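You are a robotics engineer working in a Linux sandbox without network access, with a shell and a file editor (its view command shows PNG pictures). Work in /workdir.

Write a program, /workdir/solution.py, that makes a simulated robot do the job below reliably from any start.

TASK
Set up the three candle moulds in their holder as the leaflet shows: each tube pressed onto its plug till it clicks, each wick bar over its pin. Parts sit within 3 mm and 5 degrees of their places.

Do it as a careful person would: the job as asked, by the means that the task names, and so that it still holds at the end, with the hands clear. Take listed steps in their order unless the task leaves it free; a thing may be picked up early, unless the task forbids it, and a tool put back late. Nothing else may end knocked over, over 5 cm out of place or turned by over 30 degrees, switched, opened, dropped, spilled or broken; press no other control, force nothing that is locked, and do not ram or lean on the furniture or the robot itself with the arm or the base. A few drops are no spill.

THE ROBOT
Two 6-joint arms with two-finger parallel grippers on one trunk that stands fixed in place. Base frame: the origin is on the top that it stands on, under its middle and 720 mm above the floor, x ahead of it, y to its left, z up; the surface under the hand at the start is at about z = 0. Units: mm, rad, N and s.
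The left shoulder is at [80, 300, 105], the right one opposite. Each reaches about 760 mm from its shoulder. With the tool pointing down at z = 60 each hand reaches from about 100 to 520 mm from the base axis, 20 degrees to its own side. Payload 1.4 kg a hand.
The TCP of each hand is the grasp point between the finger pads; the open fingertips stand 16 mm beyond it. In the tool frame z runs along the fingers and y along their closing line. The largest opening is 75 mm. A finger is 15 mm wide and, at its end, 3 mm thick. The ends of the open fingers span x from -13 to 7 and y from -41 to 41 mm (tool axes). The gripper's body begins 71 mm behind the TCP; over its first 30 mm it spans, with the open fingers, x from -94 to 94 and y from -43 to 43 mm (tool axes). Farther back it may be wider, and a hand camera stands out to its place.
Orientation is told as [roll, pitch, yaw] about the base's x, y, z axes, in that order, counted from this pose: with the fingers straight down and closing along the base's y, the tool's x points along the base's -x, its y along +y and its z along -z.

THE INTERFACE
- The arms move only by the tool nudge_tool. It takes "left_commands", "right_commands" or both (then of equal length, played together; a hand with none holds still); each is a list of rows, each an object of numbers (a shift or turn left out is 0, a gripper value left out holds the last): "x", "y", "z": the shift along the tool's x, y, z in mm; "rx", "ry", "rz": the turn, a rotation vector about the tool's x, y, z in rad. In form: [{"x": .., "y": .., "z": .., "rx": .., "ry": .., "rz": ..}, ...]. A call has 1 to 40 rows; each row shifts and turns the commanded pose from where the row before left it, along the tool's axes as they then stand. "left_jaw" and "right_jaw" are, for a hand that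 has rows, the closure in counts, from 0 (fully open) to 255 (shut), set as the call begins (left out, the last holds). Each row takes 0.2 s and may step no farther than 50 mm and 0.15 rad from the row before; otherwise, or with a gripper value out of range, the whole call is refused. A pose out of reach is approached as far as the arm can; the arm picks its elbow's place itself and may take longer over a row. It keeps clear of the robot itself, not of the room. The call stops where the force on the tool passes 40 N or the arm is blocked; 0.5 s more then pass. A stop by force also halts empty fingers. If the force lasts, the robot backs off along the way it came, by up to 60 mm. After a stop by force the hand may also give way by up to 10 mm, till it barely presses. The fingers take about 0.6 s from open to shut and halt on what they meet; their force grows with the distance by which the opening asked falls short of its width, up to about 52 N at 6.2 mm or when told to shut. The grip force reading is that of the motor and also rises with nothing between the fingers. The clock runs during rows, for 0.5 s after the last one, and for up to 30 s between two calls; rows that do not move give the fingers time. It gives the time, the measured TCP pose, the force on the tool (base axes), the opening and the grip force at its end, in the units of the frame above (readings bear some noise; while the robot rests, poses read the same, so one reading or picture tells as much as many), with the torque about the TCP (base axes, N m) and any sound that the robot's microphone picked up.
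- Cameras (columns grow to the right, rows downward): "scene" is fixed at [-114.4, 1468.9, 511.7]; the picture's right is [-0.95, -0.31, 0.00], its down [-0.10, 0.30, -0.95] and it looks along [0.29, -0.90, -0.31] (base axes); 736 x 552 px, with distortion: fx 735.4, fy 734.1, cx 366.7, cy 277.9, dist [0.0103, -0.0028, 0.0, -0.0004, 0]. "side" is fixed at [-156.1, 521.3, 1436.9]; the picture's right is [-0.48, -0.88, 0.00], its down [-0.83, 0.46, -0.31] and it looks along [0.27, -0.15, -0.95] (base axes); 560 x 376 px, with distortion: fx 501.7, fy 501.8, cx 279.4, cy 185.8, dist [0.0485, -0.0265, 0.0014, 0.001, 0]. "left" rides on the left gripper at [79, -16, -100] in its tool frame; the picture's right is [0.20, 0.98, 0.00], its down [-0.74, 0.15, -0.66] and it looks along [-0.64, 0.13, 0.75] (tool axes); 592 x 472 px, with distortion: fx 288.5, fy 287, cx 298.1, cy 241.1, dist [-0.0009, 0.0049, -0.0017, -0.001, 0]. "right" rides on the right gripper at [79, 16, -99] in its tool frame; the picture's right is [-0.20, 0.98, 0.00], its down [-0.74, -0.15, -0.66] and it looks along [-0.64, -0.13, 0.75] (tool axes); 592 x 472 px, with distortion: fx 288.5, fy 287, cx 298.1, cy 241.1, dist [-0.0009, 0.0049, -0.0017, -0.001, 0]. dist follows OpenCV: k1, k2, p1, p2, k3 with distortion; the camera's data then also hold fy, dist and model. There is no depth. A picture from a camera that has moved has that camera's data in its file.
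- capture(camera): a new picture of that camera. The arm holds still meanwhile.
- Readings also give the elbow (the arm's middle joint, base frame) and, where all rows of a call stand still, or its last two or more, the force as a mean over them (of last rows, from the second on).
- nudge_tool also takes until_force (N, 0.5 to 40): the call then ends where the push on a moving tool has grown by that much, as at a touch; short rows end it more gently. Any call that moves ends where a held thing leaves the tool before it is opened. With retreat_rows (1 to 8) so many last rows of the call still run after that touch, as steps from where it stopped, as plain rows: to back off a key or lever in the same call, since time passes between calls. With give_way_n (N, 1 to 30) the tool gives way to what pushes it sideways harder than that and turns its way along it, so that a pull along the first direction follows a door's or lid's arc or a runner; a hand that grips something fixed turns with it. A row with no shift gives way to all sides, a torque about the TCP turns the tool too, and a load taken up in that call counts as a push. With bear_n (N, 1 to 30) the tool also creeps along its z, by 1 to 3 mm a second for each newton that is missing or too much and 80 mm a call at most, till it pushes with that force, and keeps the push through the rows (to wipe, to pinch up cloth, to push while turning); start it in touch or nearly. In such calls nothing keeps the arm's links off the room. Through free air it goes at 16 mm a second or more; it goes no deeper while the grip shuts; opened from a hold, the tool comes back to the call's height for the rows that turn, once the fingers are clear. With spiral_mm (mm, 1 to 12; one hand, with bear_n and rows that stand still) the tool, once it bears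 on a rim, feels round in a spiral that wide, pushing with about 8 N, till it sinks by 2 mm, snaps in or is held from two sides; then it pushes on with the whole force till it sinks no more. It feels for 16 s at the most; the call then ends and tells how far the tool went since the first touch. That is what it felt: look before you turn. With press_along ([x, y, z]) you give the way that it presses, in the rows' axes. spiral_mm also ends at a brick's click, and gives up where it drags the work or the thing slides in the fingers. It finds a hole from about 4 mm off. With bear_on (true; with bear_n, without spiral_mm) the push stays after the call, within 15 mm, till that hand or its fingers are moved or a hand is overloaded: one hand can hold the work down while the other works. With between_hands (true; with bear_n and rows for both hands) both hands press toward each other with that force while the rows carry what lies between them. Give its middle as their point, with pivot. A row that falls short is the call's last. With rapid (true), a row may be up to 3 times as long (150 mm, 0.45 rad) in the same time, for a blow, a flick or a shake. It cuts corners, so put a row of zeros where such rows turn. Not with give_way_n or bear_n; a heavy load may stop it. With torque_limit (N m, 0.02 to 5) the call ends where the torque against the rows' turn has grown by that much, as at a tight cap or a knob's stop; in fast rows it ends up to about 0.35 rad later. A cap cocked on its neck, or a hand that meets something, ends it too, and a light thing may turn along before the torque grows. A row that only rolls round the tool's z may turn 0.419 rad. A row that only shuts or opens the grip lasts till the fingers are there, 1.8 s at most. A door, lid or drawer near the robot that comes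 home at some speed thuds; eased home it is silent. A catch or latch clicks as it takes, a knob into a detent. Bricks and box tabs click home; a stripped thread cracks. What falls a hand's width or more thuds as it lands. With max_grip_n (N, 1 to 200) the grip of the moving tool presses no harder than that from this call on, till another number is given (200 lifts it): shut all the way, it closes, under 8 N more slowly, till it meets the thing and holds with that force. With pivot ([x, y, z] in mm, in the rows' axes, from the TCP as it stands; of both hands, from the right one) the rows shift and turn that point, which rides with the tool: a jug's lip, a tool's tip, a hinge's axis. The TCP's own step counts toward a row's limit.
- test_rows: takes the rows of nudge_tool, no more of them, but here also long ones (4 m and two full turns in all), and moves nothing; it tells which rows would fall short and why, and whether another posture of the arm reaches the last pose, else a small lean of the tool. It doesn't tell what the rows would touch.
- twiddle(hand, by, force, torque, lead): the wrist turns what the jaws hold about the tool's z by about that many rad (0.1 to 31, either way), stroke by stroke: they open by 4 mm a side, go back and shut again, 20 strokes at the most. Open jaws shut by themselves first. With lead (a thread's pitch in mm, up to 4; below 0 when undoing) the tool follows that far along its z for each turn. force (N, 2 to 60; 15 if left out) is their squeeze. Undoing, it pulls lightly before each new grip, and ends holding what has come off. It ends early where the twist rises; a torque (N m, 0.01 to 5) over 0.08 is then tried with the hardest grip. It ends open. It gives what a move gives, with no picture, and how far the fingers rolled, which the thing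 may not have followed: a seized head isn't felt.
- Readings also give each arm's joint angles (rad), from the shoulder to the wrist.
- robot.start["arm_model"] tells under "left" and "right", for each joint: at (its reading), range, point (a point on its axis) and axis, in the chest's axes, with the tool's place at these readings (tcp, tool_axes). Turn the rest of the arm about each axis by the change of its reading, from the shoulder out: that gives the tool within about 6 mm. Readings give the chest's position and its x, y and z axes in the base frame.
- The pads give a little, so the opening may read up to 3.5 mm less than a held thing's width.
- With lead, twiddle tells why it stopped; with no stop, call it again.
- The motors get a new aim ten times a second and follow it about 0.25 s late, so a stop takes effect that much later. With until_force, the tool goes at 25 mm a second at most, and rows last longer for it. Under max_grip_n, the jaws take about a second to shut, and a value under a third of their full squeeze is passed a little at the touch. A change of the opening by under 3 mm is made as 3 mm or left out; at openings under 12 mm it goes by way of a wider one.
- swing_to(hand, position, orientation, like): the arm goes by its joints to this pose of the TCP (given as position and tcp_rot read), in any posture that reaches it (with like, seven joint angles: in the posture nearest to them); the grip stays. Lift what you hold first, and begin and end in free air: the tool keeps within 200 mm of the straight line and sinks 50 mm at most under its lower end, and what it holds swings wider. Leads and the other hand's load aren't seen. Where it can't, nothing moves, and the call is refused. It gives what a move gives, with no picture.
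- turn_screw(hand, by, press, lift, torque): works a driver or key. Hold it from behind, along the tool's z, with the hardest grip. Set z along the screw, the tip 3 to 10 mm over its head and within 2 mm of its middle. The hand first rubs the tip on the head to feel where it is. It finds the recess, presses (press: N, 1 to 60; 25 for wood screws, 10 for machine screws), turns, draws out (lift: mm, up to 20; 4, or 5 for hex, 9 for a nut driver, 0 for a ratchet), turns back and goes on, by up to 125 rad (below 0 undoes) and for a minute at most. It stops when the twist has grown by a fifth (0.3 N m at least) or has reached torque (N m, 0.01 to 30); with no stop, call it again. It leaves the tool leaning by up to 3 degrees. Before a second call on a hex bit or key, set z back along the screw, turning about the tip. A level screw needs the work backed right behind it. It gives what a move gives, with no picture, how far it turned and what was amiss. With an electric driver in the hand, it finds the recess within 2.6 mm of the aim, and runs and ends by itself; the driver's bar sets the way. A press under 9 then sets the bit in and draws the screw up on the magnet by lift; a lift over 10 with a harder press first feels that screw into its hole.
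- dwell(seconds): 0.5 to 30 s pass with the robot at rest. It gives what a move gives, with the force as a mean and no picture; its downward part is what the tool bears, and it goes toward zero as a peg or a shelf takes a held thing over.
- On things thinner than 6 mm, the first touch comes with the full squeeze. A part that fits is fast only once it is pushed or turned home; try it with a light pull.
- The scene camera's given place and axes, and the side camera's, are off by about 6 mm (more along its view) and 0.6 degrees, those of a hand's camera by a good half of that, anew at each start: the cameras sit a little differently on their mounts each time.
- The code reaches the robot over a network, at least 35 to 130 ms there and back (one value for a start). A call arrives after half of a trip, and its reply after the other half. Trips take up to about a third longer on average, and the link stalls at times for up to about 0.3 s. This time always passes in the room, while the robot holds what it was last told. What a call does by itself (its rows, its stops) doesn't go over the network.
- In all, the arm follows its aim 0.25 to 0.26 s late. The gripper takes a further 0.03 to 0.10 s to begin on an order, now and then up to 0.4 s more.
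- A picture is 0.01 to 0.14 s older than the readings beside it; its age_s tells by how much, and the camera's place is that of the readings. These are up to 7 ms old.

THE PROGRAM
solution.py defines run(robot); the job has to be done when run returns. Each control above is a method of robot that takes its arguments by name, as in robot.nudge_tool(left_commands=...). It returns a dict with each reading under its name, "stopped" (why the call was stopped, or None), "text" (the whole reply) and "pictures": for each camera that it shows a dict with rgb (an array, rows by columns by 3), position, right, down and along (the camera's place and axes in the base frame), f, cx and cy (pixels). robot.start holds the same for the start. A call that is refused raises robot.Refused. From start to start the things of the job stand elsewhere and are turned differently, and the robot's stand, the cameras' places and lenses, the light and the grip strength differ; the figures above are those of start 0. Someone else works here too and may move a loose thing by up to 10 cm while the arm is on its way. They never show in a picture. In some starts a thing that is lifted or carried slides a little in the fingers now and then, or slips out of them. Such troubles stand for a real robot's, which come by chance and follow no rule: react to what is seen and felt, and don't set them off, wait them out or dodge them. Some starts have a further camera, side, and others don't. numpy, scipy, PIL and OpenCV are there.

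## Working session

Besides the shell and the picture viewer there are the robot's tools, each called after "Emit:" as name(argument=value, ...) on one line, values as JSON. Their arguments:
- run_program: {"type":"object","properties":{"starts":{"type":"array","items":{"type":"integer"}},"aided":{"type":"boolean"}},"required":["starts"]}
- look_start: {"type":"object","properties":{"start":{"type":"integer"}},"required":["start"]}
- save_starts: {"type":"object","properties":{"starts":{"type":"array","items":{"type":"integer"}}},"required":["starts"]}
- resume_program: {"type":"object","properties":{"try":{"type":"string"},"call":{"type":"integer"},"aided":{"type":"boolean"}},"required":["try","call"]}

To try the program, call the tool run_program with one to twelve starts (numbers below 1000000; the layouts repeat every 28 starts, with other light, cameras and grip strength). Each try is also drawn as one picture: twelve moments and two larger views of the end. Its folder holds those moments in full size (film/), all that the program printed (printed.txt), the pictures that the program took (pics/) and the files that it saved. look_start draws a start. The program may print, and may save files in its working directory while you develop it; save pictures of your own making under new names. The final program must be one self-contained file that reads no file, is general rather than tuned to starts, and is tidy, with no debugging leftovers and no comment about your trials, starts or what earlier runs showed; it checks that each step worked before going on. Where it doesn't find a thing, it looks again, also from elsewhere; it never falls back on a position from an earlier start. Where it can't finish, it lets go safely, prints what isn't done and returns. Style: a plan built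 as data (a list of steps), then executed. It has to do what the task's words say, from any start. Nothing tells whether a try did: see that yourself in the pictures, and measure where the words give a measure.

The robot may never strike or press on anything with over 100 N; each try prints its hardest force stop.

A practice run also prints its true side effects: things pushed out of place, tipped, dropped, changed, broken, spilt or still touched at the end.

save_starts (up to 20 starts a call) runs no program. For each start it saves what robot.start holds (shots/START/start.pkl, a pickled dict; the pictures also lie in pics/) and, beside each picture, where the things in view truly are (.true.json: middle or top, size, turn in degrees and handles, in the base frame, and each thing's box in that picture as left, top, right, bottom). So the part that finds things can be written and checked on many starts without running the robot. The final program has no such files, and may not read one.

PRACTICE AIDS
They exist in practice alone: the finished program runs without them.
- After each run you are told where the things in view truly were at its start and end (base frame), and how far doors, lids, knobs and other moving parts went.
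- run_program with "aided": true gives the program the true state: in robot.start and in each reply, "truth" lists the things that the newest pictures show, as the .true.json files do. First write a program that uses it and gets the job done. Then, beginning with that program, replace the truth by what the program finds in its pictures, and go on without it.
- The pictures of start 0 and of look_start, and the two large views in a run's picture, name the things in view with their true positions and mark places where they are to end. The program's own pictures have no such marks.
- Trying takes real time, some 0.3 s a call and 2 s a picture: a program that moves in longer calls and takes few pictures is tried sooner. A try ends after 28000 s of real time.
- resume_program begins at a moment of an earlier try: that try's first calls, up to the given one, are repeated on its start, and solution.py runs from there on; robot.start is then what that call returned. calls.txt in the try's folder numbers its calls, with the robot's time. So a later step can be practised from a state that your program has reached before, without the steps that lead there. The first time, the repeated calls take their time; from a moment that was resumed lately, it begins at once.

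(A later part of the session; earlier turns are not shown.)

```bash
cd /workdir; wc -l src/*.py dev/*.py; cat src/a_geometry.py src/b_robot.py
```

```text
   127 src/a_geometry.py
   125 src/b_robot.py
   121 src/c_things.py
   219 src/d_vision.py
   121 src/e_arm.py
   109 src/f_scene.py
   207 src/g_survey.py
  1029 dev/_all.py
     9 dev/crop.py
    24 dev/ex1.py
    36 dev/exlib.py
    54 dev/fing.py
    24 dev/k0.py
    55 dev/kin.py
    38 dev/kin_core.py
    48 dev/ld.py
    22 dev/rec.py
    16 dev/sheet.py
     4 dev/t.py
     8 dev/tab.py
   131 dev/vis0.py
     8 dev/x1.py
    36 dev/x2.py
  2571 total
"""Sets up three candle moulds: plugs into the holder, tubes onto the plugs, bars over the pins.

Lengths are in mm and angles in rad.  A pose is a 4 x 4 matrix; most functions also take stacks of them.
"""
import itertools
from collections import namedtuple

import cv2
import numpy as np
from scipy.sparse.csgraph import dijkstra
from scipy.spatial.transform import Rotation

DEG = np.pi / 180
X, Y, Z = range(3)


class Trouble(Exception):
    """A step did not work out, but may do so when it is tried afresh."""


# ---------------------------------------------------------------- geometry

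def shift(x=0., y=0., z=0.):
    offset = np.stack(np.broadcast_arrays(x, y, z), -1)
    pose = np.tile(np.eye(4), offset.shape[:-1] + (1, 1))
    pose[..., :3, 3] = offset
    return pose


def turn(axis, angle):
    pose = np.tile(np.eye(4), np.shape(angle) + (1, 1))
    i, j = (axis + 1) % 3, (axis + 2) % 3
    pose[..., i, i] = pose[..., j, j] = np.cos(angle)
    pose[..., j, i] = np.sin(angle)
    pose[..., i, j] = -np.sin(angle)
    return pose


def twist(motion):
    """The pose that a shift and a rotation vector stand for."""
    pose = shift(*np.moveaxis(np.asarray(motion, float)[..., :3], -1, 0))
    pose[..., :3, :3] = Rotation.from_rotvec(np.asarray(motion, float)[..., 3:]).as_matrix()
    return pose


def untwist(pose):
    return np.concatenate([pose[..., :3, 3], Rotation.from_matrix(pose[..., :3, :3]).as_rotvec()], -1)


inverse = np.linalg.inv


def apply(pose, points):
    return points @ np.swapaxes(pose[..., :3, :3], -1, -2) + pose[..., None, :3, 3]


def length(vector):
    return np.linalg.norm(vector, axis=-1)


def unit(vector):
    return vector / np.maximum(length(vector), 1e-9)[..., None]


def apart(a, b):
    """Distance between the origins of two poses."""
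    return length(a[..., :3, 3] - b[..., :3, 3])


def between(a, b, shares):
    """Poses on the straight way from a to b."""
    return a @ twist(np.outer(shares, untwist(inverse(a) @ b)))


def least_squares(residual, start, spread, softness, rounds=4):
    """Robust Gauss-Newton with a zero-mean prior.  Gives the solution and the information in the data."""
    x = np.array(start, float)
    for _ in range(rounds):
        r = residual(x)
        slope = np.array([(residual(x + step) - r) / 1e-4 for step in 1e-4 * np.eye(len(x))]).T
        weight = 1 / (1 + (r / softness) ** 2)
        information = slope.T @ (slope * weight[:, None])
        x -= np.linalg.solve(information + np.diag(spread ** -2.), slope.T @ (weight * r) + x / spread ** 2)
    return x, information


class Solid(namedtuple('Solid', 'pose half')):
    """A box (three half sizes) or a cylinder about z (radius and half height)."""

    def at(self, pose):
        return Solid(pose @ self.pose, self.half)

    def distance(self, points):
        x, y, z = np.moveaxis(np.abs((points - self.pose[:3, 3]) @ self.pose[:3, :3]), -1, 0)
        reach = (x, y, z) if len(self.half) == 3 else (np.sqrt(x * x + y * y), z)
        over = [r - h for r, h in zip(reach, self.half)]
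        return np.sqrt(sum(np.maximum(o, 0) ** 2 for o in over)) + np.minimum(np.maximum.reduce(over), 0)

    def corners(self):
        """Points whose convex hull is the solid."""
        if len(self.half) == 3:
            return apply(self.pose, np.array(list(itertools.product((-1, 1), repeat=3))) * self.half)
        radius, height = self.half
        return apply(self.pose, np.vstack([ring(radius, z, 24)[:, 0] for z in (-height, height)]))


def box(low, high):
    return Solid(shift(*np.add(low, high) / 2), np.subtract(high, low) / 2)


def cylinder(radius, bottom, top):
    return Solid(shift(z=(bottom + top) / 2), (radius, (top - bottom) / 2))


def segment(a, b, count):
    """Samples of a straight edge: for each a point and, a short way along the edge, a second one."""
    a, b = np.array(a, float), np.array(b, float)
    points = a + (np.arange(count)[:, None] + .5) / count * (b - a)
    return np.stack([points, points + .2 * unit(b - a)], 1)


def ring(radius, z, count):
    """Samples of a circular edge about the z axis, in the form that segment gives."""
    angle = np.arange(count)[:, None] * 2 * np.pi / count + np.array([0, .01])
    return np.stack([radius * np.cos(angle), radius * np.sin(angle), 0 * angle + z], -1)


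# ---------------------------------------------------------------- the robot's build

SIDES = {'left': 1, 'right': -1}
ARM_BASE = np.array([60., 300., 105.])
SHOULDER, UPPER_ARM, FOREARM, WRIST = 20., 264.05, np.array([245., 0., 60.]), 74.
TOOL = np.array([44., 0., 166.3])
DOWN = turn(Y, np.pi)
JOINT_LOW = np.array([-2.583, -1.535, .035, -1.535, .2, -2.059])
JOINT_HIGH = np.array([3.019, 2.059, 3.054, 1.535, 2.94, 2.059])
STIFFNESS = np.array([80., 80., 80., 10., 10., 10.])  # N m per rad
FRICTION = np.array([.25, .65, .55, .55, .4, .5]) * DEG  # by how much a joint trails its aim
MASSES = [(1, (0, 0, 132), 1.4), (2, (130, 0, 50), 1.), (4, (0, 0, 0), .5), (5, (-40, 0, -105), .9)]  # link, place, kg
WIDEST = 75.


def links(side, q):
    """The frames of the six links; the last one is the tool's."""
    q = np.moveaxis(q, -1, 0)
    steps = [shift(*ARM_BASE * (1, side, 1)) @ turn(Z, -side * q[0]),
             shift(SHOULDER) @ turn(Y, q[1]),
             shift(z=UPPER_ARM) @ turn(Y, q[2] - np.pi / 2),
             shift(*FOREARM) @ turn(Y, q[3] - np.pi / 2),
             shift(z=-WRIST) @ turn(X, side * (q[4] - np.pi / 2)),
             turn(Z, side * q[5]) @ DOWN @ shift(*TOOL)]
    return list(itertools.accumulate(steps, np.matmul))


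def joints_for(side, tool):
    """Joint angles for tool poses; NaN where they are out of reach."""
    x, y, z = np.moveaxis(tool[..., :3, 3] - tool[..., :3, :3] @ TOOL - ARM_BASE * (1, side, 1), -1, 0)
    heading = np.arctan2(y, x)
    local = turn(Z, -heading) @ tool @ DOWN
    pitch = np.arctan2(local[..., 0, 2], local[..., 2, 2])
    lean = np.arcsin(np.clip(-local[..., 1, 2], -1, 1))
    roll = np.arctan2(local[..., 1, 0], local[..., 1, 1])
    out, up = np.hypot(x, y) - SHOULDER + WRIST * np.sin(pitch), z + WRIST * np.cos(pitch)
    fore = length(FOREARM)
    cosine = (out ** 2 + up ** 2 - UPPER_ARM ** 2 - fore ** 2) / (2 * UPPER_ARM * fore)
    bend = np.arccos(np.where(np.abs(cosine) < 1, cosine, np.nan))
    shoulder = np.arctan2(out, up) - np.arctan2(fore * np.sin(bend), UPPER_ARM + fore * np.cos(bend))
    elbow = bend + np.arctan2(FOREARM[Z], FOREARM[X])
    return np.stack([-side * heading, shoulder, elbow, pitch + np.pi - shoulder - elbow,
                     np.pi / 2 + side * lean, side * roll], -1)


def joint_axes(side, frames):
    """A point on each joint's axis, and the axis."""
    points = np.stack([frame[..., :3, 3] for frame in frames[:5] + frames[4:5]], -2)
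    columns = [(Z, -side), (Y, 1), (Y, 1), (Y, 1), (X, side), (Z, -side)]
    return points, np.stack([sign * frame[..., :3, axis] for frame, (axis, sign) in zip(frames, columns)], -2)


def joint_torques(side, frames, point, force):
    """Torques (N m) about the joints from a force (N) at a point."""
    origins, axes = joint_axes(side, frames)
    return np.sum(np.cross(point[..., None, :] - origins, force) * axes, -1) / 1000


def weight_torques(side, q):
    frames = links(side, q)
    return sum(joint_torques(side, frames, (frames[link] @ shift(*place))[..., :3, 3], (0, 0, -9.81 * mass))
               * (np.arange(6) <= link) for link, place, mass in MASSES)


def beads(a, b, radius, count):
    """A row of spheres (x, y, z, radius)."""
    return np.c_[np.linspace(a, b, count), np.full(count, radius)]


def finger_spheres(opening):
    """Small spheres that cover both fingers; rows give depth, back edge and thickness."""
    rows = [(14.5, -5, 3), (8, -12, 4), (0, -19, 5.5), (-9, -28, 7), (-19, -37, 11), (-31, -49, 16), (-44, -62, 22), (-57, -82, 25)]
    one = np.vstack([beads((6.5 - t / 2, opening / 2 + t / 2, z), (back + t / 2, opening / 2 + t / 2, z), t / 2,
                           int((6.5 - back) / (t + 3)) + 2) for z, back, t in rows])
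    return np.vstack([one, one * (1, -1, 1, 1)])


def hand_spheres(side):
    """The gripper's body, its motor and the camera on its stalk, in the tool's frame."""
    return np.vstack([beads((-76, y, -84), (-11, y, -84), 22, 3) for y in (-26, 0, 26)]
                     + [beads((-44, 0, -120), (-44, 0, -165), 35, 3), beads((-5, 0, -116), (62, -14 * side, -118), 11, 5),
                        [(86, -17 * side, -108, 19)]])


LINK_SPHERES = [(1, beads((0, 0, 0), (0, 0, UPPER_ARM), 42, 7)),
                (2, np.vstack([[(18, 0, 38, 44)], beads((55, 0, 60), (245, 0, 60), 38, 6)])),
                (3, beads((0, 0, -45), (66, 0, -70), 37, 3))]
UPPER_ARM_SPHERES = len(LINK_SPHERES[0][1])
LINK_BOXES = [(1, box((-38, -42, -35), (38, 42, UPPER_ARM + 40))), (2, box((-30, -40, 20), (280, 40, 98))),
              (3, box((-35, -36, -110), (102, 36, 0))), (5, box((-98, -64, -200), (10, 64, 16))),
              (5, box((0, -34, -130), (104, 34, -90)))]
MAST = [cylinder(57, 0, 44), cylinder(42, 44, 130), cylinder(27, 0, 900).at(shift(z=110) @ turn(Y, -.273))]


def arm_foot(side):
    place = shift(ARM_BASE[X], side * ARM_BASE[Y])
    return [cylinder(48, 0, 125).at(place), box((-38, -102, 0), (38, 102, 10)).at(place)]


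def gripper_hulls(opening):
    """Convex shapes, in the tool's frame, that cover what the gripper hides from its own camera."""
    cuts = [[(x, opening / 2 + y, z) for x in (6.3, back) for y in (0, thickness)]
            for z, back, thickness in [(16, -7, 3), (-10, -29, 7.4), (-54, -72, 26), (-69, -90, 26)]]
    fingers = [np.array(a + b) * (1, sign, 1) for a, b in zip(cuts, cuts[1:]) for sign in (-1, 1)]
    return fingers + [box((-94, -46, -112), (9, 46, -60)).corners()]


def camera_mount(side):
    """Where the hand's camera is meant to sit in the tool's frame."""
    right, along = np.array([.2032 * side, .9791, 0]), np.array([-.6429, .1335 * side, .7542])
    mount = shift(79., -16.4 * side, -99.3)
    mount[:3, :3] = Rotation.from_matrix(np.transpose([right, np.cross(along, right), along])).as_matrix()
    return mount


def finger_outline(opening):
    """Samples of the edges that the fingers show to the hand's camera, in the tool's frame."""
    outer = [(5.8, 3.3, 13), (5.8, 5.6, 0), (5.8, 7.4, -10), (5.8, 10.6, -18), (5.8, 17.8, -35), (5.8, 24.8, -52)]
    inner = [(-8.8, .2, 13), (-14.4, .2, 7), (-24.7, .6, -5), (-38.4, 1.5, -20), (-51.8, 2.4, -35)]
    tip = [(4.2, .7, 18.6), (4.2, 1.8, 18.6)]
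    one = np.vstack([segment(a, b, 6) for line in (outer, inner, tip) for a, b in zip(line, line[1:])])
    one += (0, opening / 2, 0)
    return np.vstack([one, one * (1, -1, 1)])
```

```bash
cd /workdir; cat src/c_things.py src/d_vision.py
```

```text
# ---------------------------------------------------------------- the things on the table

Mould = namedtuple('Mould', 'name bar_name pocket_x plug_radius tube_length')
MOULDS = [Mould('slim', 'short', 85., 20., 130.), Mould('middle', 'middle', 0., 25., 100.),
          Mould('stout', 'long', -90., 30., 70.)]
HOLDER_TOP, POCKET_FLOOR = 22., 12.
FLANGE, SPIGOT, PIN_RADIUS, PIN_OVER_TUBE = 13., 23., 1.5, 24.
BAR_WIDTH, BAR_HEIGHT, BAR_FOOT = 14., 17., 7.
TABLE, RED, WOOD, GREY = range(4)  # the colours that are told apart


def box_edges(low, high, counts):
    """Samples of a box's edges; counts gives their number along x, y and z."""
    corners = np.array(list(itertools.product(*zip(low, high))), float)
    return np.vstack([segment(a, b, counts[np.argmax(a != b)])
                      for a, b in itertools.combinations(corners, 2) if np.sum(a != b) == 1])


def flanks(radius, bottom, top, eye, count):
    """Samples of the two lines where the side of a cylinder turns away from the eye."""
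    half = np.arccos(min(1, radius / np.hypot(eye[X], eye[Y])))
    angles = np.arctan2(eye[Y], eye[X]) + np.array([-half, half])
    return np.vstack([segment((x, y, bottom), (x, y, top), count)
                      for x, y in zip(radius * np.cos(angles), radius * np.sin(angles))])


class Thing:
    """Its shape is given in its own frame: solids that fill it, and the edges that an eye may see."""
    pose = None

    def solids_at(self, pose=None):
        return [solid.at(self.pose if pose is None else pose) for solid in self.solids]

    def hull(self):
        """Points whose convex hull is the patch of its colour."""
        return np.vstack([solid.corners() for solid in self.solids if min(solid.half) > PIN_RADIUS])


class Holder(Thing):
    """The origin lies under the middle pocket, and x points to the slim one."""
    name, colour = 'holder', WOOD
    low, high = (-140, -45, 0), (130, 45, HOLDER_TOP)
    solids = [box(low, high)]

    def edges(self, eye):
        rims = [ring(mould.plug_radius + 1, HOLDER_TOP, 40) + (mould.pocket_x, 0, 0) for mould in MOULDS]
        return np.vstack([box_edges(self.low, self.high, (44, 18, 4))] + rims)


class Leaflet(Thing):
    """A board that leans back on a foot; it faces along its -y."""
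    name, colour = 'leaflet', GREY
    slope = np.arctan2(265, 136)
    solids = [box((-210, 0, -25), (210, 298, 0)).at(shift(y=-96) @ turn(X, slope)), box((-210, -20, 0), (210, 97, 130))]


class Part(Thing):
    """A loose part.  While it is held, grip is its pose in the tool's frame."""
    grip, done = None, False

    def __init__(self, mould):
        self.mould = mould
        self.tube_radius = mould.plug_radius - 2.5


class Plug(Part):
    """The origin is the middle of its underside, and z runs up the pin."""
    colour, width = RED, 2 * PIN_RADIUS

    def __init__(self, mould):
        super().__init__(mould)
        self.name = f'{mould.name} plug'
        self.height = FLANGE + mould.tube_length + PIN_OVER_TUBE
        radius = mould.plug_radius
        self.solids = [cylinder(radius, 0, FLANGE), cylinder(radius - 4.5, FLANGE, 20), cylinder(radius - 6, 20, SPIGOT),
                       cylinder(PIN_RADIUS, SPIGOT, self.height)]
        self.rests = [np.eye(4)]

    def edges(self, eye):
        radius = self.mould.plug_radius
        return np.vstack([ring(radius, 1, 48), ring(radius, FLANGE, 48), ring(radius - 4.5, 20, 48),
                          flanks(radius, 2, FLANGE - 1, eye, 5)])


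class Tube(Part):
    """The origin is its middle, and z is its axis."""
    colour = GREY

    def __init__(self, mould):
        super().__init__(mould)
        self.name = f'{mould.name} tube'
        self.width, self.half = 2 * self.tube_radius, mould.tube_length / 2
        self.solids = [cylinder(self.tube_radius, -self.half, self.half)]
        self.rests = [shift(z=self.half), shift(z=self.tube_radius) @ turn(Y, np.pi / 2)]

    def edges(self, eye):
        return np.vstack([ring(self.tube_radius, z, 56) for z in (-self.half, self.half)]
                         + [flanks(self.tube_radius, 2 - self.half, self.half - 2, eye, 30)])


class Bar(Part):
    """The origin lies under the hole, level with the soles of its feet, and x runs along it."""
    colour, width = WOOD, BAR_WIDTH

    def __init__(self, mould):
        super().__init__(mould)
        self.name = f'{mould.bar_name} bar'
        x, y = self.tube_radius + 9.5, BAR_WIDTH / 2
        self.solids = [box((-x, -y, BAR_FOOT), (x, y, BAR_HEIGHT)),
                       box((-x, -y, 0), (8 - x, y, BAR_FOOT)), box((x - 8, -y, 0), (x, y, BAR_FOOT))]
        self.rests = [np.eye(4)]
        profile = [(-x, 0), (-x, BAR_HEIGHT), (x, BAR_HEIGHT), (x, 0), (x - 8, 0), (x - 8, BAR_FOOT), (8 - x, BAR_FOOT), (8 - x, 0)]
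        lines = [((a[0], side, a[1]), (b[0], side, b[1])) for side in (-y, y) for a, b in zip(profile, np.roll(profile, 1, 0))]
        lines += [((a[0], -y, a[1]), (a[0], y, a[1])) for a in profile[:4]]
        self.samples = np.vstack([segment(a, b, int(length(np.subtract(a, b)) ** .5 * 2)) for a, b in lines]
                                 + [ring(2.3, BAR_HEIGHT, 12)])

    def edges(self, eye):
        return self.samples


# ---------------------------------------------------------------- seeing

Fit = namedtuple('Fit', 'pose support count information')
MAP_STEP = 4.
MAP_X, MAP_Y = np.arange(-400, 1000, MAP_STEP), np.arange(-1000, 1000, MAP_STEP)
MAP = np.stack(np.meshgrid(MAP_X, MAP_Y), -1)


def ramp(value, low, high):
    return np.clip((value - low) / (high - low), 0, 1)


def camera_pose(picture):
    pose = shift(*picture['position'])
    pose[:3, :3] = Rotation.from_matrix(np.transpose([picture[k] for k in ('right', 'down', 'along')])).as_matrix()
    return pose


def sample(image, pixels, outside=cv2.BORDER_CONSTANT):
    return cv2.remap(image, pixels.astype(np.float32), None, cv2.INTER_LINEAR, borderMode=outside)


class Shot:
    """A picture with its camera's pose.  In free, the pixels that show the robot are cleared."""
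    arm = None

    def __init__(self, picture, pose):
        self.rgb, self.pose = picture['rgb'], pose
        self.focal = np.array([picture['f'], picture.get('fy', picture['f'])])
        self.centre = np.array([picture['cx'], picture['cy']])
        self.distortion = np.array(picture.get('dist', [0.] * 5))
        self.free = np.ones(self.rgb.shape[:2], np.uint8)
        self.free[:3] = 0
        self.colours = self.tell_colours()

    def place(self):
        """Sets a hand camera's pose and the gripper's shadow in its picture from the arm's calibration."""
        self.pose = self.arm.camera(self.read)
        self.tool = self.pose @ inverse(self.arm.mount())
        self.free = self.unobstructed
        self.free = self.without([apply(self.tool, hull) for hull in gripper_hulls(self.opening)], 3)

    def project(self, points):
        """Pixels of points in the base frame; those behind the camera land far outside the picture."""
        local = (points - self.pose[:3, 3]) @ self.pose[:3, :3]
        x, y = np.moveaxis(np.clip(local[..., :2] / np.maximum(local[..., 2:], 1e-3), -100, 100), -1, 0)
        k1, k2, p1, p2, k3 = self.distortion
        r = np.minimum(x * x + y * y, 2)
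        gain = 1 + r * (k1 + r * (k2 + r * k3))
        u, v = np.clip(x, -1.5, 1.5), np.clip(y, -1.5, 1.5)
        return np.stack([x * gain + 2 * p1 * u * v + p2 * (r + 2 * u * u),
                         y * gain + 2 * p2 * u * v + p1 * (r + 2 * v * v)], -1) * self.focal + self.centre

    def ray(self, pixel):
        return self.pose[:3, :3] @ np.append((pixel - self.centre) / self.focal, 1)

    def pixel_size(self, points):
        return length(points - self.pose[:3, 3]) / self.focal[0]

    def shows(self, points):
        return sample(self.free, self.project(points)[None])[0] > 0

    def tell_colours(self):
        """How well each pixel matches each colour (0 to 255), judged against the table's green."""
        red, green, blue = cv2.split(np.log(cv2.GaussianBlur(self.rgb.astype(np.float32), (0, 0), 1.) + 8))
        tints = np.dstack([red - green, blue - green, green])
        seen = sample(tints, self.project(np.dstack([MAP, 0 * MAP[..., 0]])[::2, ::2])).reshape(-1, 3)
        seen = np.vstack([seen[(seen[:, 0] < -.03) & (seen[:, 1] < -.1) & (seen[:, 1] > -.42)], [(-.16, -.25, 4.8)] * 30])
        u, v, light = np.moveaxis(tints - np.median(seen, 0).astype(np.float32), -1, 0)
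        is_red = ramp(u + .5 * v, .55, .8)
        warm = ramp(u - .6 * v, .22, .34) * ramp(u, .13, .25)
        off_table = ramp(u + .4 * v, .08, .17)
        shares = [(1 - off_table) * (1 - warm) * ramp(v, -.3, -.2), is_red, warm * (1 - is_red),
                  off_table * (1 - warm) * ramp(light, -.75, -.45)]
        return [(255 * share).astype(np.uint8) for share in shares]

    def outline(self, points):
        return cv2.convexHull(self.project(points).astype(np.float32))[:, 0]

    def without(self, hulls, margin):
        """A copy of free in which these convex shapes are cleared as well, with a margin in pixels."""
        free = self.free.copy()
        for points in hulls:
            depth = (points - self.pose[:3, 3]) @ self.pose[:3, Z] - 12
            ahead = depth > 0
            if ahead.any():
                share = depth[ahead, None] / (depth[ahead, None] - depth[~ahead])
                cuts = points[ahead, None] + share[..., None] * (points[~ahead] - points[ahead, None])
                polygon = np.round(self.outline(np.vstack([points[ahead], cuts.reshape(-1, 3)]))).astype(np.int32)
                cv2.fillConvexPoly(free, polygon, 0)
                cv2.polylines(free, [polygon], True, 0, 2 * margin + 1)
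        return free

    def find_edges(self, samples, reach):
        """Looks across each edge sample for a step in colour.  Gives which have one, its pixel and the normal."""
        pixels = self.project(samples)
        along = unit(pixels[:, 1] - pixels[:, 0])
        normal, pixels = along @ [[0, 1], [-1, 0]], pixels[:, 0]
        offsets = np.arange(-reach - 1.5, reach + 1.6, .5)
        lines = pixels[:, None] + offsets[:, None] * normal[:, None]
        image = self.rgb.astype(np.float32)
        profile = sum(sample(image, lines + k * along[:, None], cv2.BORDER_REPLICATE) for k in (-1.6, -.5, .5, 1.6)) / 4
        profile = profile @ np.array([[1, 1, 1], [6, -6, 0], [0, 4.5, -4.5]]).T / 3 / (profile.mean((1, 2)) + 12)[:, None, None]
        profile = (profile[:, :-2] + 2 * profile[:, 1:-1] + profile[:, 2:]) / 4
        step, offsets = length(profile[:, 3:] - profile[:, :-3]), offsets[2:-3] + .25
        before, at, after = step[:, :-2], step[:, 1:-1], step[:, 2:]
        peaks = at * (at >= before) * (at > after)
        best = np.arange(len(at)), np.argmax(np.minimum(peaks, .3) * np.exp(-.5 * (offsets[1:-1] / reach) ** 2), 1)
        offset = offsets[1:-1][best[1]] + .25 * np.clip((before - after)[best] / np.minimum((before + after - 2 * at)[best], -1e-6), -1, 1)
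        found = peaks[best] > .07
        return found, (pixels + offset[:, None] * normal)[found], normal[found]

    def visible_edges(self, thing, pose, others):
        """The samples of a thing's edges, in its own frame, that nothing hides."""
        eye = self.pose[:3, 3]
        samples = thing.edges(apply(inverse(pose), eye[None])[0])
        points = apply(pose, samples[:, 0])
        clear = self.shows(points)
        if self.arm:
            size = self.rgb.shape[1::-1]
            clear |= (apply(inverse(self.tool), points)[:, X] > 9) & (length(points - self.tool[:3, 3]) < 70) & np.all(
                np.abs(self.project(points) - np.divide(size, 2)) < np.divide(size, 2) - 4, 1)
        travel = np.r_[.4, 1, 2, 3.5, 5.5, np.arange(8, 230, 6.)]
        sight = points[:, None] + travel[:, None] * unit(eye - points)[:, None]
        within = travel < length(eye - points)[:, None]
        for solids, margin in ((thing.solids_at(pose), -.04), (others, np.where(travel < 12, -.04, 1.5))):
            for solid in solids:
                clear &= ~np.any((solid.distance(sight) < margin) & within, 1)
        return samples[clear]

    def fit(self, thing, pose, spread, others=(), frame=None, reaches=(5, 3, 2, 2), prior=None):
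        """Moves a thing onto its edges in the picture.

        It may leave its prior pose (else the given one) by about spread, along and about the axes of frame.
        """
        prior = pose if prior is None else prior
        frame = shift(*prior[:3, 3]) if frame is None else frame
        inner = inverse(frame) @ prior
        motion = untwist(inverse(frame) @ pose @ inverse(inner))
        for reach in reaches:
            samples = self.visible_edges(thing, pose, others)
            if len(samples) < 12:
                return Fit(pose, 0, 0, None)
            found, pixels, normal = self.find_edges(apply(pose, samples), reach)
            points = apply(inner, samples[found, 0])

            def residual(x):
                return np.sum((self.project(apply(frame @ twist(x), points)) - pixels) * normal, 1) / .6

            motion, information = least_squares(residual, motion, np.array(spread, float), reach / 2.5)
            pose = frame @ twist(motion) @ inner
        count = np.sum(np.abs(residual(motion)) < 1.4)
        return Fit(pose, count / len(samples), count, information)

    def overlap(self, thing, poses, free, reach=0):
        """Slides each pose level by up to reach (mm) to where its silhouette best fills a patch of its colour.

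        Gives the best overlap (0 to 1) and its pose.
        """
        hull, best = thing.hull(), (0., poses[0])
        colour = self.colours[thing.colour] * free
        for pose in poses:
            points = apply(pose, hull)
            middle = points.mean(0)
            polygon, size = self.outline(points), self.pixel_size(middle)
            if np.ptp(polygon, axis=0).max() > 900:
                continue
            band, slack = int(np.clip(11 / size, 4, 14)), int(reach / size)
            corner = np.floor(polygon.min(0)).astype(int) - band
            inside = np.zeros(np.ceil(polygon.max(0) - corner + band + 1).astype(int)[::-1], np.uint8)
            cv2.fillConvexPoly(inside, np.round(16 * (polygon - corner)).astype(np.int32), 1, shift=4)
            around = cv2.dilate(inside, np.ones((2 * band + 1,) * 2))
            move, extent = np.c_[np.eye(2), slack - corner], tuple(np.add(inside.shape[::-1], 2 * slack))
            patch, window = (cv2.warpAffine(image, move, extent) for image in (colour, free))
            hit, near, seen = (cv2.matchTemplate(a, b, cv2.TM_CCORR) for a, b in ((patch, inside), (patch, around), (window, inside)))
            score = hit / (255 * (.75 * seen + .25 * inside.sum()) + near - hit + 1)
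            row, column = np.unravel_index(np.argmax(score), score.shape)
            if score[row, column] > best[0]:
                rays = [self.ray(self.project(middle) + offset) for offset in ((0, 0), (column - slack, row - slack))]
                old, new = (ray * (middle[Z] - self.pose[Z, 3]) / min(ray[Z], -.05) for ray in rays)
                best = float(score[row, column]), shift(*(new - old)[:2]) @ pose
        return best


def colour_map(shots, colour, height, frees=None):
    """From above: the share of the shots that show this colour at this height, and how well they see the place."""
    points = np.dstack([MAP, np.full(MAP.shape[:2], height)])
    votes = weights = 0
    for shot, free in zip(shots, frees or [shot.free for shot in shots]):
        pixels, size = shot.project(points), shot.pixel_size(points)
        weight = sample(free, pixels) * np.clip((shot.pose[Z, 3] - height) / (size * shot.focal[0]), 0, 1) / np.maximum(size, 1.2) ** 2
        votes, weights = votes + weight * sample(shot.colours[colour], pixels) / 255, weights + weight
    return (votes / (weights + .004)).astype(np.float32), weights


def best_place(shots, probes, headings):
    """Finds a big thing.  Each probe gives a colour, a height, a weight and a rectangle in the thing's frame."""
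    maps = {key: colour_map(shots, *key)[0] for key in {probe[:2] for probe in probes}}
    cells, best = np.stack(np.meshgrid(*[np.arange(-70, 71) * MAP_STEP] * 2), -1), (-np.inf, None)
    for heading in headings:
        local, kernels = cells @ turn(Z, heading)[:2, :2], dict.fromkeys(maps, 0)
        for colour, height, weight, low, high in probes:
            inside = np.all((local >= low) & (local <= high), -1)
            kernels[colour, height] += weight * inside / inside.sum()
        score = sum(cv2.filter2D(maps[key], -1, kernels[key], borderType=cv2.BORDER_CONSTANT) for key in maps)
        cell = np.unravel_index(np.argmax(score), score.shape)
        if score[cell] > best[0]:
            best = score[cell], shift(*MAP[cell]) @ turn(Z, heading)
    return best


HOLDER_PROBES = [(WOOD, 18, 2.2, (-135, -45), (135, 45)), (WOOD, 18, -2.6, (-175, -85), (175, 85)),
                 (TABLE, 18, .5, (-135, 60), (135, 100)), (TABLE, 18, .5, (-135, -100), (135, -60))]
LEAFLET_PROBES = [(TABLE, 0, .3, (-210, -130), (210, -106))] + [
    probe for z in (25, 135, 240) for y in [-96 + z / np.tan(Leaflet.slope)]
    for probe in ((GREY, z, .25, (-205, y - 4), (205, y + 4)),
                  (GREY, z, -.06, (-260, y - 4), (-220, y + 4)), (GREY, z, -.06, (220, y - 4), (260, y + 4)))]
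```

```bash
cd /workdir; cat src/e_arm.py src/f_scene.py
```

```text
# ---------------------------------------------------------------- moving an arm

LEVERS = np.array([450., 450., 400., 260., 220., 130.])  # about how far the hand moves for a radian of each joint
SAG = np.array([0, .1, .1, .35, .35, .35]) * DEG  # how far a joint bends for each N m
PLAY = np.array([.14, .1, .1, .2, .2, .25]) * DEG
ERROR_SPREAD = np.r_[np.array([.7, 1, 1, 2.5, 2.5, 2.5]) * DEG, SAG / 2 + 1e-6, 2.5, 2.5, 5.5, [.4 * DEG] * 3]


class Arm:
    """An arm whose true joint angles and camera mount differ from the readings by errors that are calibrated.

    errors holds six joint offsets, six corrections of SAG and the camera's twist on its mount.
    """

    def __init__(self, robot, name):
        self.robot, self.name, self.side = robot, name, SIDES[name]
        self.errors = np.zeros(18)
        self.lag = np.array([-FRICTION, FRICTION])
        self.held, self.sounds = None, []
        self.note(robot.start)
        self.aim = self.read

    def note(self, reply):
        pose = shift(*reply[f'{self.name}_position'])
        pose[:3, :3] = Rotation.from_euler('xyz', reply[f'{self.name}_tcp_rot']).as_matrix()
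        self.read = joints_for(self.side, pose @ DOWN)
        self.opening = reply[f'{self.name}_opening']
        self.force = np.array(reply[f'{self.name}_ft_force'])

    def true_joints(self, read, errors=None):
        errors = self.errors if errors is None else errors
        return read + errors[:6] + (SAG + errors[6:12]) * weight_torques(self.side, read)

    def read_joints(self, true):
        read = true - self.errors[:6]
        for _ in range(2):
            read = read + true - self.true_joints(read)
        return read

    def mount(self, errors=None):
        return camera_mount(self.side) @ twist((self.errors if errors is None else errors)[12:])

    def camera(self, read, errors=None):
        return links(self.side, self.true_joints(read, errors))[5] @ self.mount(errors)

    @property
    def joints(self):
        return self.true_joints(self.read)

    @property
    def tool(self):
        return links(self.side, self.joints)[5]

    def solids(self):
        frames = links(self.side, self.joints)
        return [solid.at(frames[link]) for link, solid in LINK_BOXES]

    def slack(self, joints):
        """How far postures stay from the joints' limits and from a stretched elbow; negative if out of reach."""
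        read = joints - self.errors[:6]
        return np.nan_to_num(np.minimum(np.minimum(read - JOINT_LOW, JOINT_HIGH - read).min(-1),
                                        (joints[..., 2] - .45) / 2), nan=-1)

    def send(self, aims, **options):
        """Leads the motors' aim through these postures, one row for each."""
        for first in range(0, len(aims), 40):
            batch = np.vstack([self.aim, aims[first:first + 40]])
            poses = links(self.side, batch)[5]
            rows = [dict(zip(('x', 'y', 'z', 'rx', 'ry', 'rz'), step)) for step in untwist(inverse(poses[:-1]) @ poses[1:]).tolist()]
            reply = self.robot.nudge_tool(**{f'{self.name}_commands': rows}, **options)
            self.note(reply)
            self.sounds.append(str(reply.get('sound', '')))
            self.aim = self.read if reply['stopped'] else batch[-1]
            if reply['stopped']:
                raise Trouble(f'the {self.name} arm was stopped: {reply["stopped"]}')

    def paced(self, postures, pace):
        """Spaces postures along a way: about pace mm a row, with an easy start and end."""
        steps = untwist(inverse(links(self.side, postures[:-1])[5]) @ links(self.side, postures[1:])[5])
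        rows = np.r_[0, np.cumsum(np.maximum(length(steps[:, :3]) / pace, length(steps[:, 3:]) / min(.1, pace / 220)))]
        gaps = np.ones(int(np.ceil(rows[-1] + 1.7)))
        gaps[[0, -1]] = .3
        gaps[[1, -2]] *= .85
        marks = np.cumsum(gaps) / gaps.sum() * rows[-1]
        return np.transpose([np.interp(marks, rows, column) for column in postures.T])

    def follow(self, legs, pace=32., learn=True):
        """Goes along ways in joint space, aiming ahead by what friction makes each joint trail."""
        targets = self.read_joints(np.vstack([self.paced(leg, pace) for leg in legs]))
        start = anchor = self.read
        lead, aims, heading = self.aim - self.read, [], np.zeros(6, int)
        for target in targets:
            moving = np.abs(target - anchor) > .03 * DEG
            heading = np.where(moving, target > anchor, heading)
            lead = np.where(moving, self.lag[heading, range(6)], lead)
            anchor = np.where(moving, target, anchor)
            aims.append(target + lead)
        self.send(np.array(aims + aims[-1:]))
        for joint in np.flatnonzero(learn & (np.abs(self.read - start) > .04 * DEG)):
            trail = (self.aim - self.read)[joint]
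            if abs(trail - (2 * heading[joint] - 1) * FRICTION[joint]) < 1.2 * FRICTION[joint]:
                self.lag[heading[joint], joint] += .7 * (trail - self.lag[heading[joint], joint])

    def go_straight(self, pose, pace=12., learn=True):
        way = joints_for(self.side, between(self.tool, pose, np.linspace(0, 1, 13)))
        if np.isnan(way).any():
            raise Trouble(f'the {self.name} arm cannot reach there')
        self.follow([way], pace, learn)

    def settle(self, pose, tolerance, point=np.eye(4)):
        """Goes to a pose nearby until a point that rides with the tool is within the tolerance."""
        for _ in range(5):
            if apart(self.tool @ point, pose @ point) < tolerance:
                break
            self.go_straight(pose, 8.)

    def set_jaws(self, opening):
        counts = int(round(255 * (1 - np.clip(opening / WIDEST, 0, 1))))
        self.send(np.tile(self.aim, (5, 1)), **{f'{self.name}_jaw': counts})


# ---------------------------------------------------------------- what is where, and the ways between

class Scene:
    """The things as last seen.  Until all parts are found, the room that the tallest could fill is avoided."""

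    def __init__(self, robot):
        self.robot, self.random = robot, np.random.default_rng(1)
        self.arms = [Arm(robot, name) for name in SIDES]
        self.holder, self.leaflet, self.walls = Holder(), Leaflet(), []
        self.plugs, self.tubes, self.bars = ([kind(mould) for mould in MOULDS] for kind in (Plug, Tube, Bar))
        self.parts = self.plugs + self.tubes + self.bars

    def things(self, skip=()):
        return [thing for thing in [self.holder, self.leaflet] + self.parts
                if thing.pose is not None and thing not in skip and all(thing is not arm.held for arm in self.arms)]

    def solids(self, skip=()):
        return [solid for thing in self.things(skip) for solid in thing.solids_at()]

    def floor(self):
        """The height below which things may stand that have not been found."""
        missing = [part for part in self.parts if part.pose is None]
        return max([0.] + [np.ptp(np.vstack([solid.corners() for solid in part.solids])[:, Z]) + 8 for part in missing])

    def clearance(self, arm, joints, opening, load=None, skip=()):
        """For each posture, the least distance from the arm and its load (spheres in the tool's frame) to anything."""
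        frames = links(arm.side, joints)
        groups = LINK_SPHERES + [(5, hand_spheres(arm.side)), (5, finger_spheres(opening))] + ([] if load is None else [(5, load)])
        centres = np.concatenate([apply(frames[link], spheres[:, :3]) for link, spheres in groups], 1)
        radii = np.concatenate([spheres[:, 3] for _, spheres in groups])
        other = self.arms[self.arms[0] is arm]
        gaps = np.full(centres.shape[:2], np.inf)
        for solids, first, extra in ((self.solids(skip) + self.walls, 0, 0), (MAST + arm_foot(other.side) + other.solids(), 0, 8),
                                     (arm_foot(arm.side), UPPER_ARM_SPHERES, 4)):
            for solid in solids:
                gaps[:, first:] = np.minimum(gaps[:, first:], solid.distance(centres[:, first:]) - extra)
        gaps[:, UPPER_ARM_SPHERES:] = np.minimum(gaps[:, UPPER_ARM_SPHERES:], centres[:, UPPER_ARM_SPHERES:, Z] - self.floor())
        hand = sum(len(spheres) for _, spheres in LINK_SPHERES)
        gaps[:, hand:] = np.minimum(gaps[:, hand:], LINK_BOXES[0][1].distance(apply(inverse(frames[1]), centres[:, hand:])) - 8)
        return (gaps - radii).min(1)

    def postures(self, arm, count):
        """Random postures with the hand pointing downward or outward."""
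        low, high = np.array([[-80, -45, 30, -10, 50, -112], [150, 55, 140, 70, 130, 112]]) * DEG
        joints = self.random.uniform(low, high, (count, 6))
        joints[:, 3] = np.pi - joints[:, 1] - joints[:, 2] - joints[:, 3]
        return joints[arm.slack(joints) > 3 * DEG]

    def route(self, arm, goal, opening, load=None, margin=22.):
        """Legs in joint space from the arm's posture to the goal, on a lazily checked road map."""
        ends = np.array([arm.joints, goal])
        at_ends = self.clearance(arm, ends, opening, load) - 1.5

        def is_free(joints):
            needed = np.minimum((at_ends + .12 * length((joints[:, None] - ends) * LEVERS)).min(1), margin)
            return self.clearance(arm, joints, opening, load) > needed

        def leg(a, b):
            return np.linspace(a, b, int(length((b - a) * LEVERS) / 12) + 3)

        if is_free(leg(*ends)).all():
            return [leg(*ends)]
        for count in (150, 500):
            near = ends[self.random.integers(2, size=4 * count)] + self.random.normal(
                size=(4 * count, 6)) * self.random.uniform(20, 170, (4 * count, 1)) / LEVERS
            along = self.random.uniform(size=(2 * count, 1))
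            midway = along * ends[0] + (1 - along) * ends[1] + self.random.normal(size=(2 * count, 6)) * 130 / LEVERS
            lifted = joints_for(arm.side, (shift(z=[[30], [60], [100], [150]]) @ links(arm.side, ends)[5]).reshape(-1, 4, 4))
            nodes = np.vstack([lifted, self.random.permutation(np.vstack([near, midway, self.postures(arm, count)]))])
            nodes = nodes[arm.slack(nodes) > 2 * DEG][:3 * count]
            nodes = np.vstack([ends, nodes[is_free(nodes)][:count]])
            cost, checked = length((nodes[:, None] - nodes) * LEVERS) + 120, set()
            cost[0, 1] = cost[1, 0] = 0
            for _ in range(3 * count):
                previous = dijkstra(cost, indices=1, return_predecessors=True)[1]
                if previous[0] < 0:
                    break
                stops = [0]
                while stops[-1] != 1:
                    stops.append(previous[stops[-1]])
                for a, b in zip(stops, stops[1:]):
                    if (a, b) not in checked and not is_free(leg(nodes[a], nodes[b])).all():
                        cost[a, b] = cost[b, a] = 0
                        break
                    checked.add((a, b))
                else:
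                    return [leg(nodes[a], nodes[b]) for a, b in zip(stops, stops[1:])]
        raise Trouble(f'there is no free way for the {arm.name} arm')

    def travel(self, arm, goal, margin=22.):
        load = None if arm.held is None else arm.held.spheres(arm.held.grip)
        arm.follow(self.route(arm, goal, arm.opening, load, margin))

    def shoot(self, camera):
        """Takes a picture with a fixed camera, or with an arm's."""
        arm = camera if isinstance(camera, Arm) else None
        name = arm.name if arm else camera
        picture = self.robot.capture(camera=name)['pictures'][name]
        shot = Shot(picture, arm.camera(arm.read) if arm else camera_pose(picture))
        solids = MAST + [solid for each in self.arms
                         for solid in arm_foot(each.side) + (each.solids()[:2] if each is arm else each.solids())]
        shot.unobstructed = shot.without([solid.corners() for solid in solids], 5)
        shot.free = shot.unobstructed
        if arm:
            shot.arm, shot.read, shot.opening = arm, arm.read, arm.opening
            shot.place()
        return shot
```

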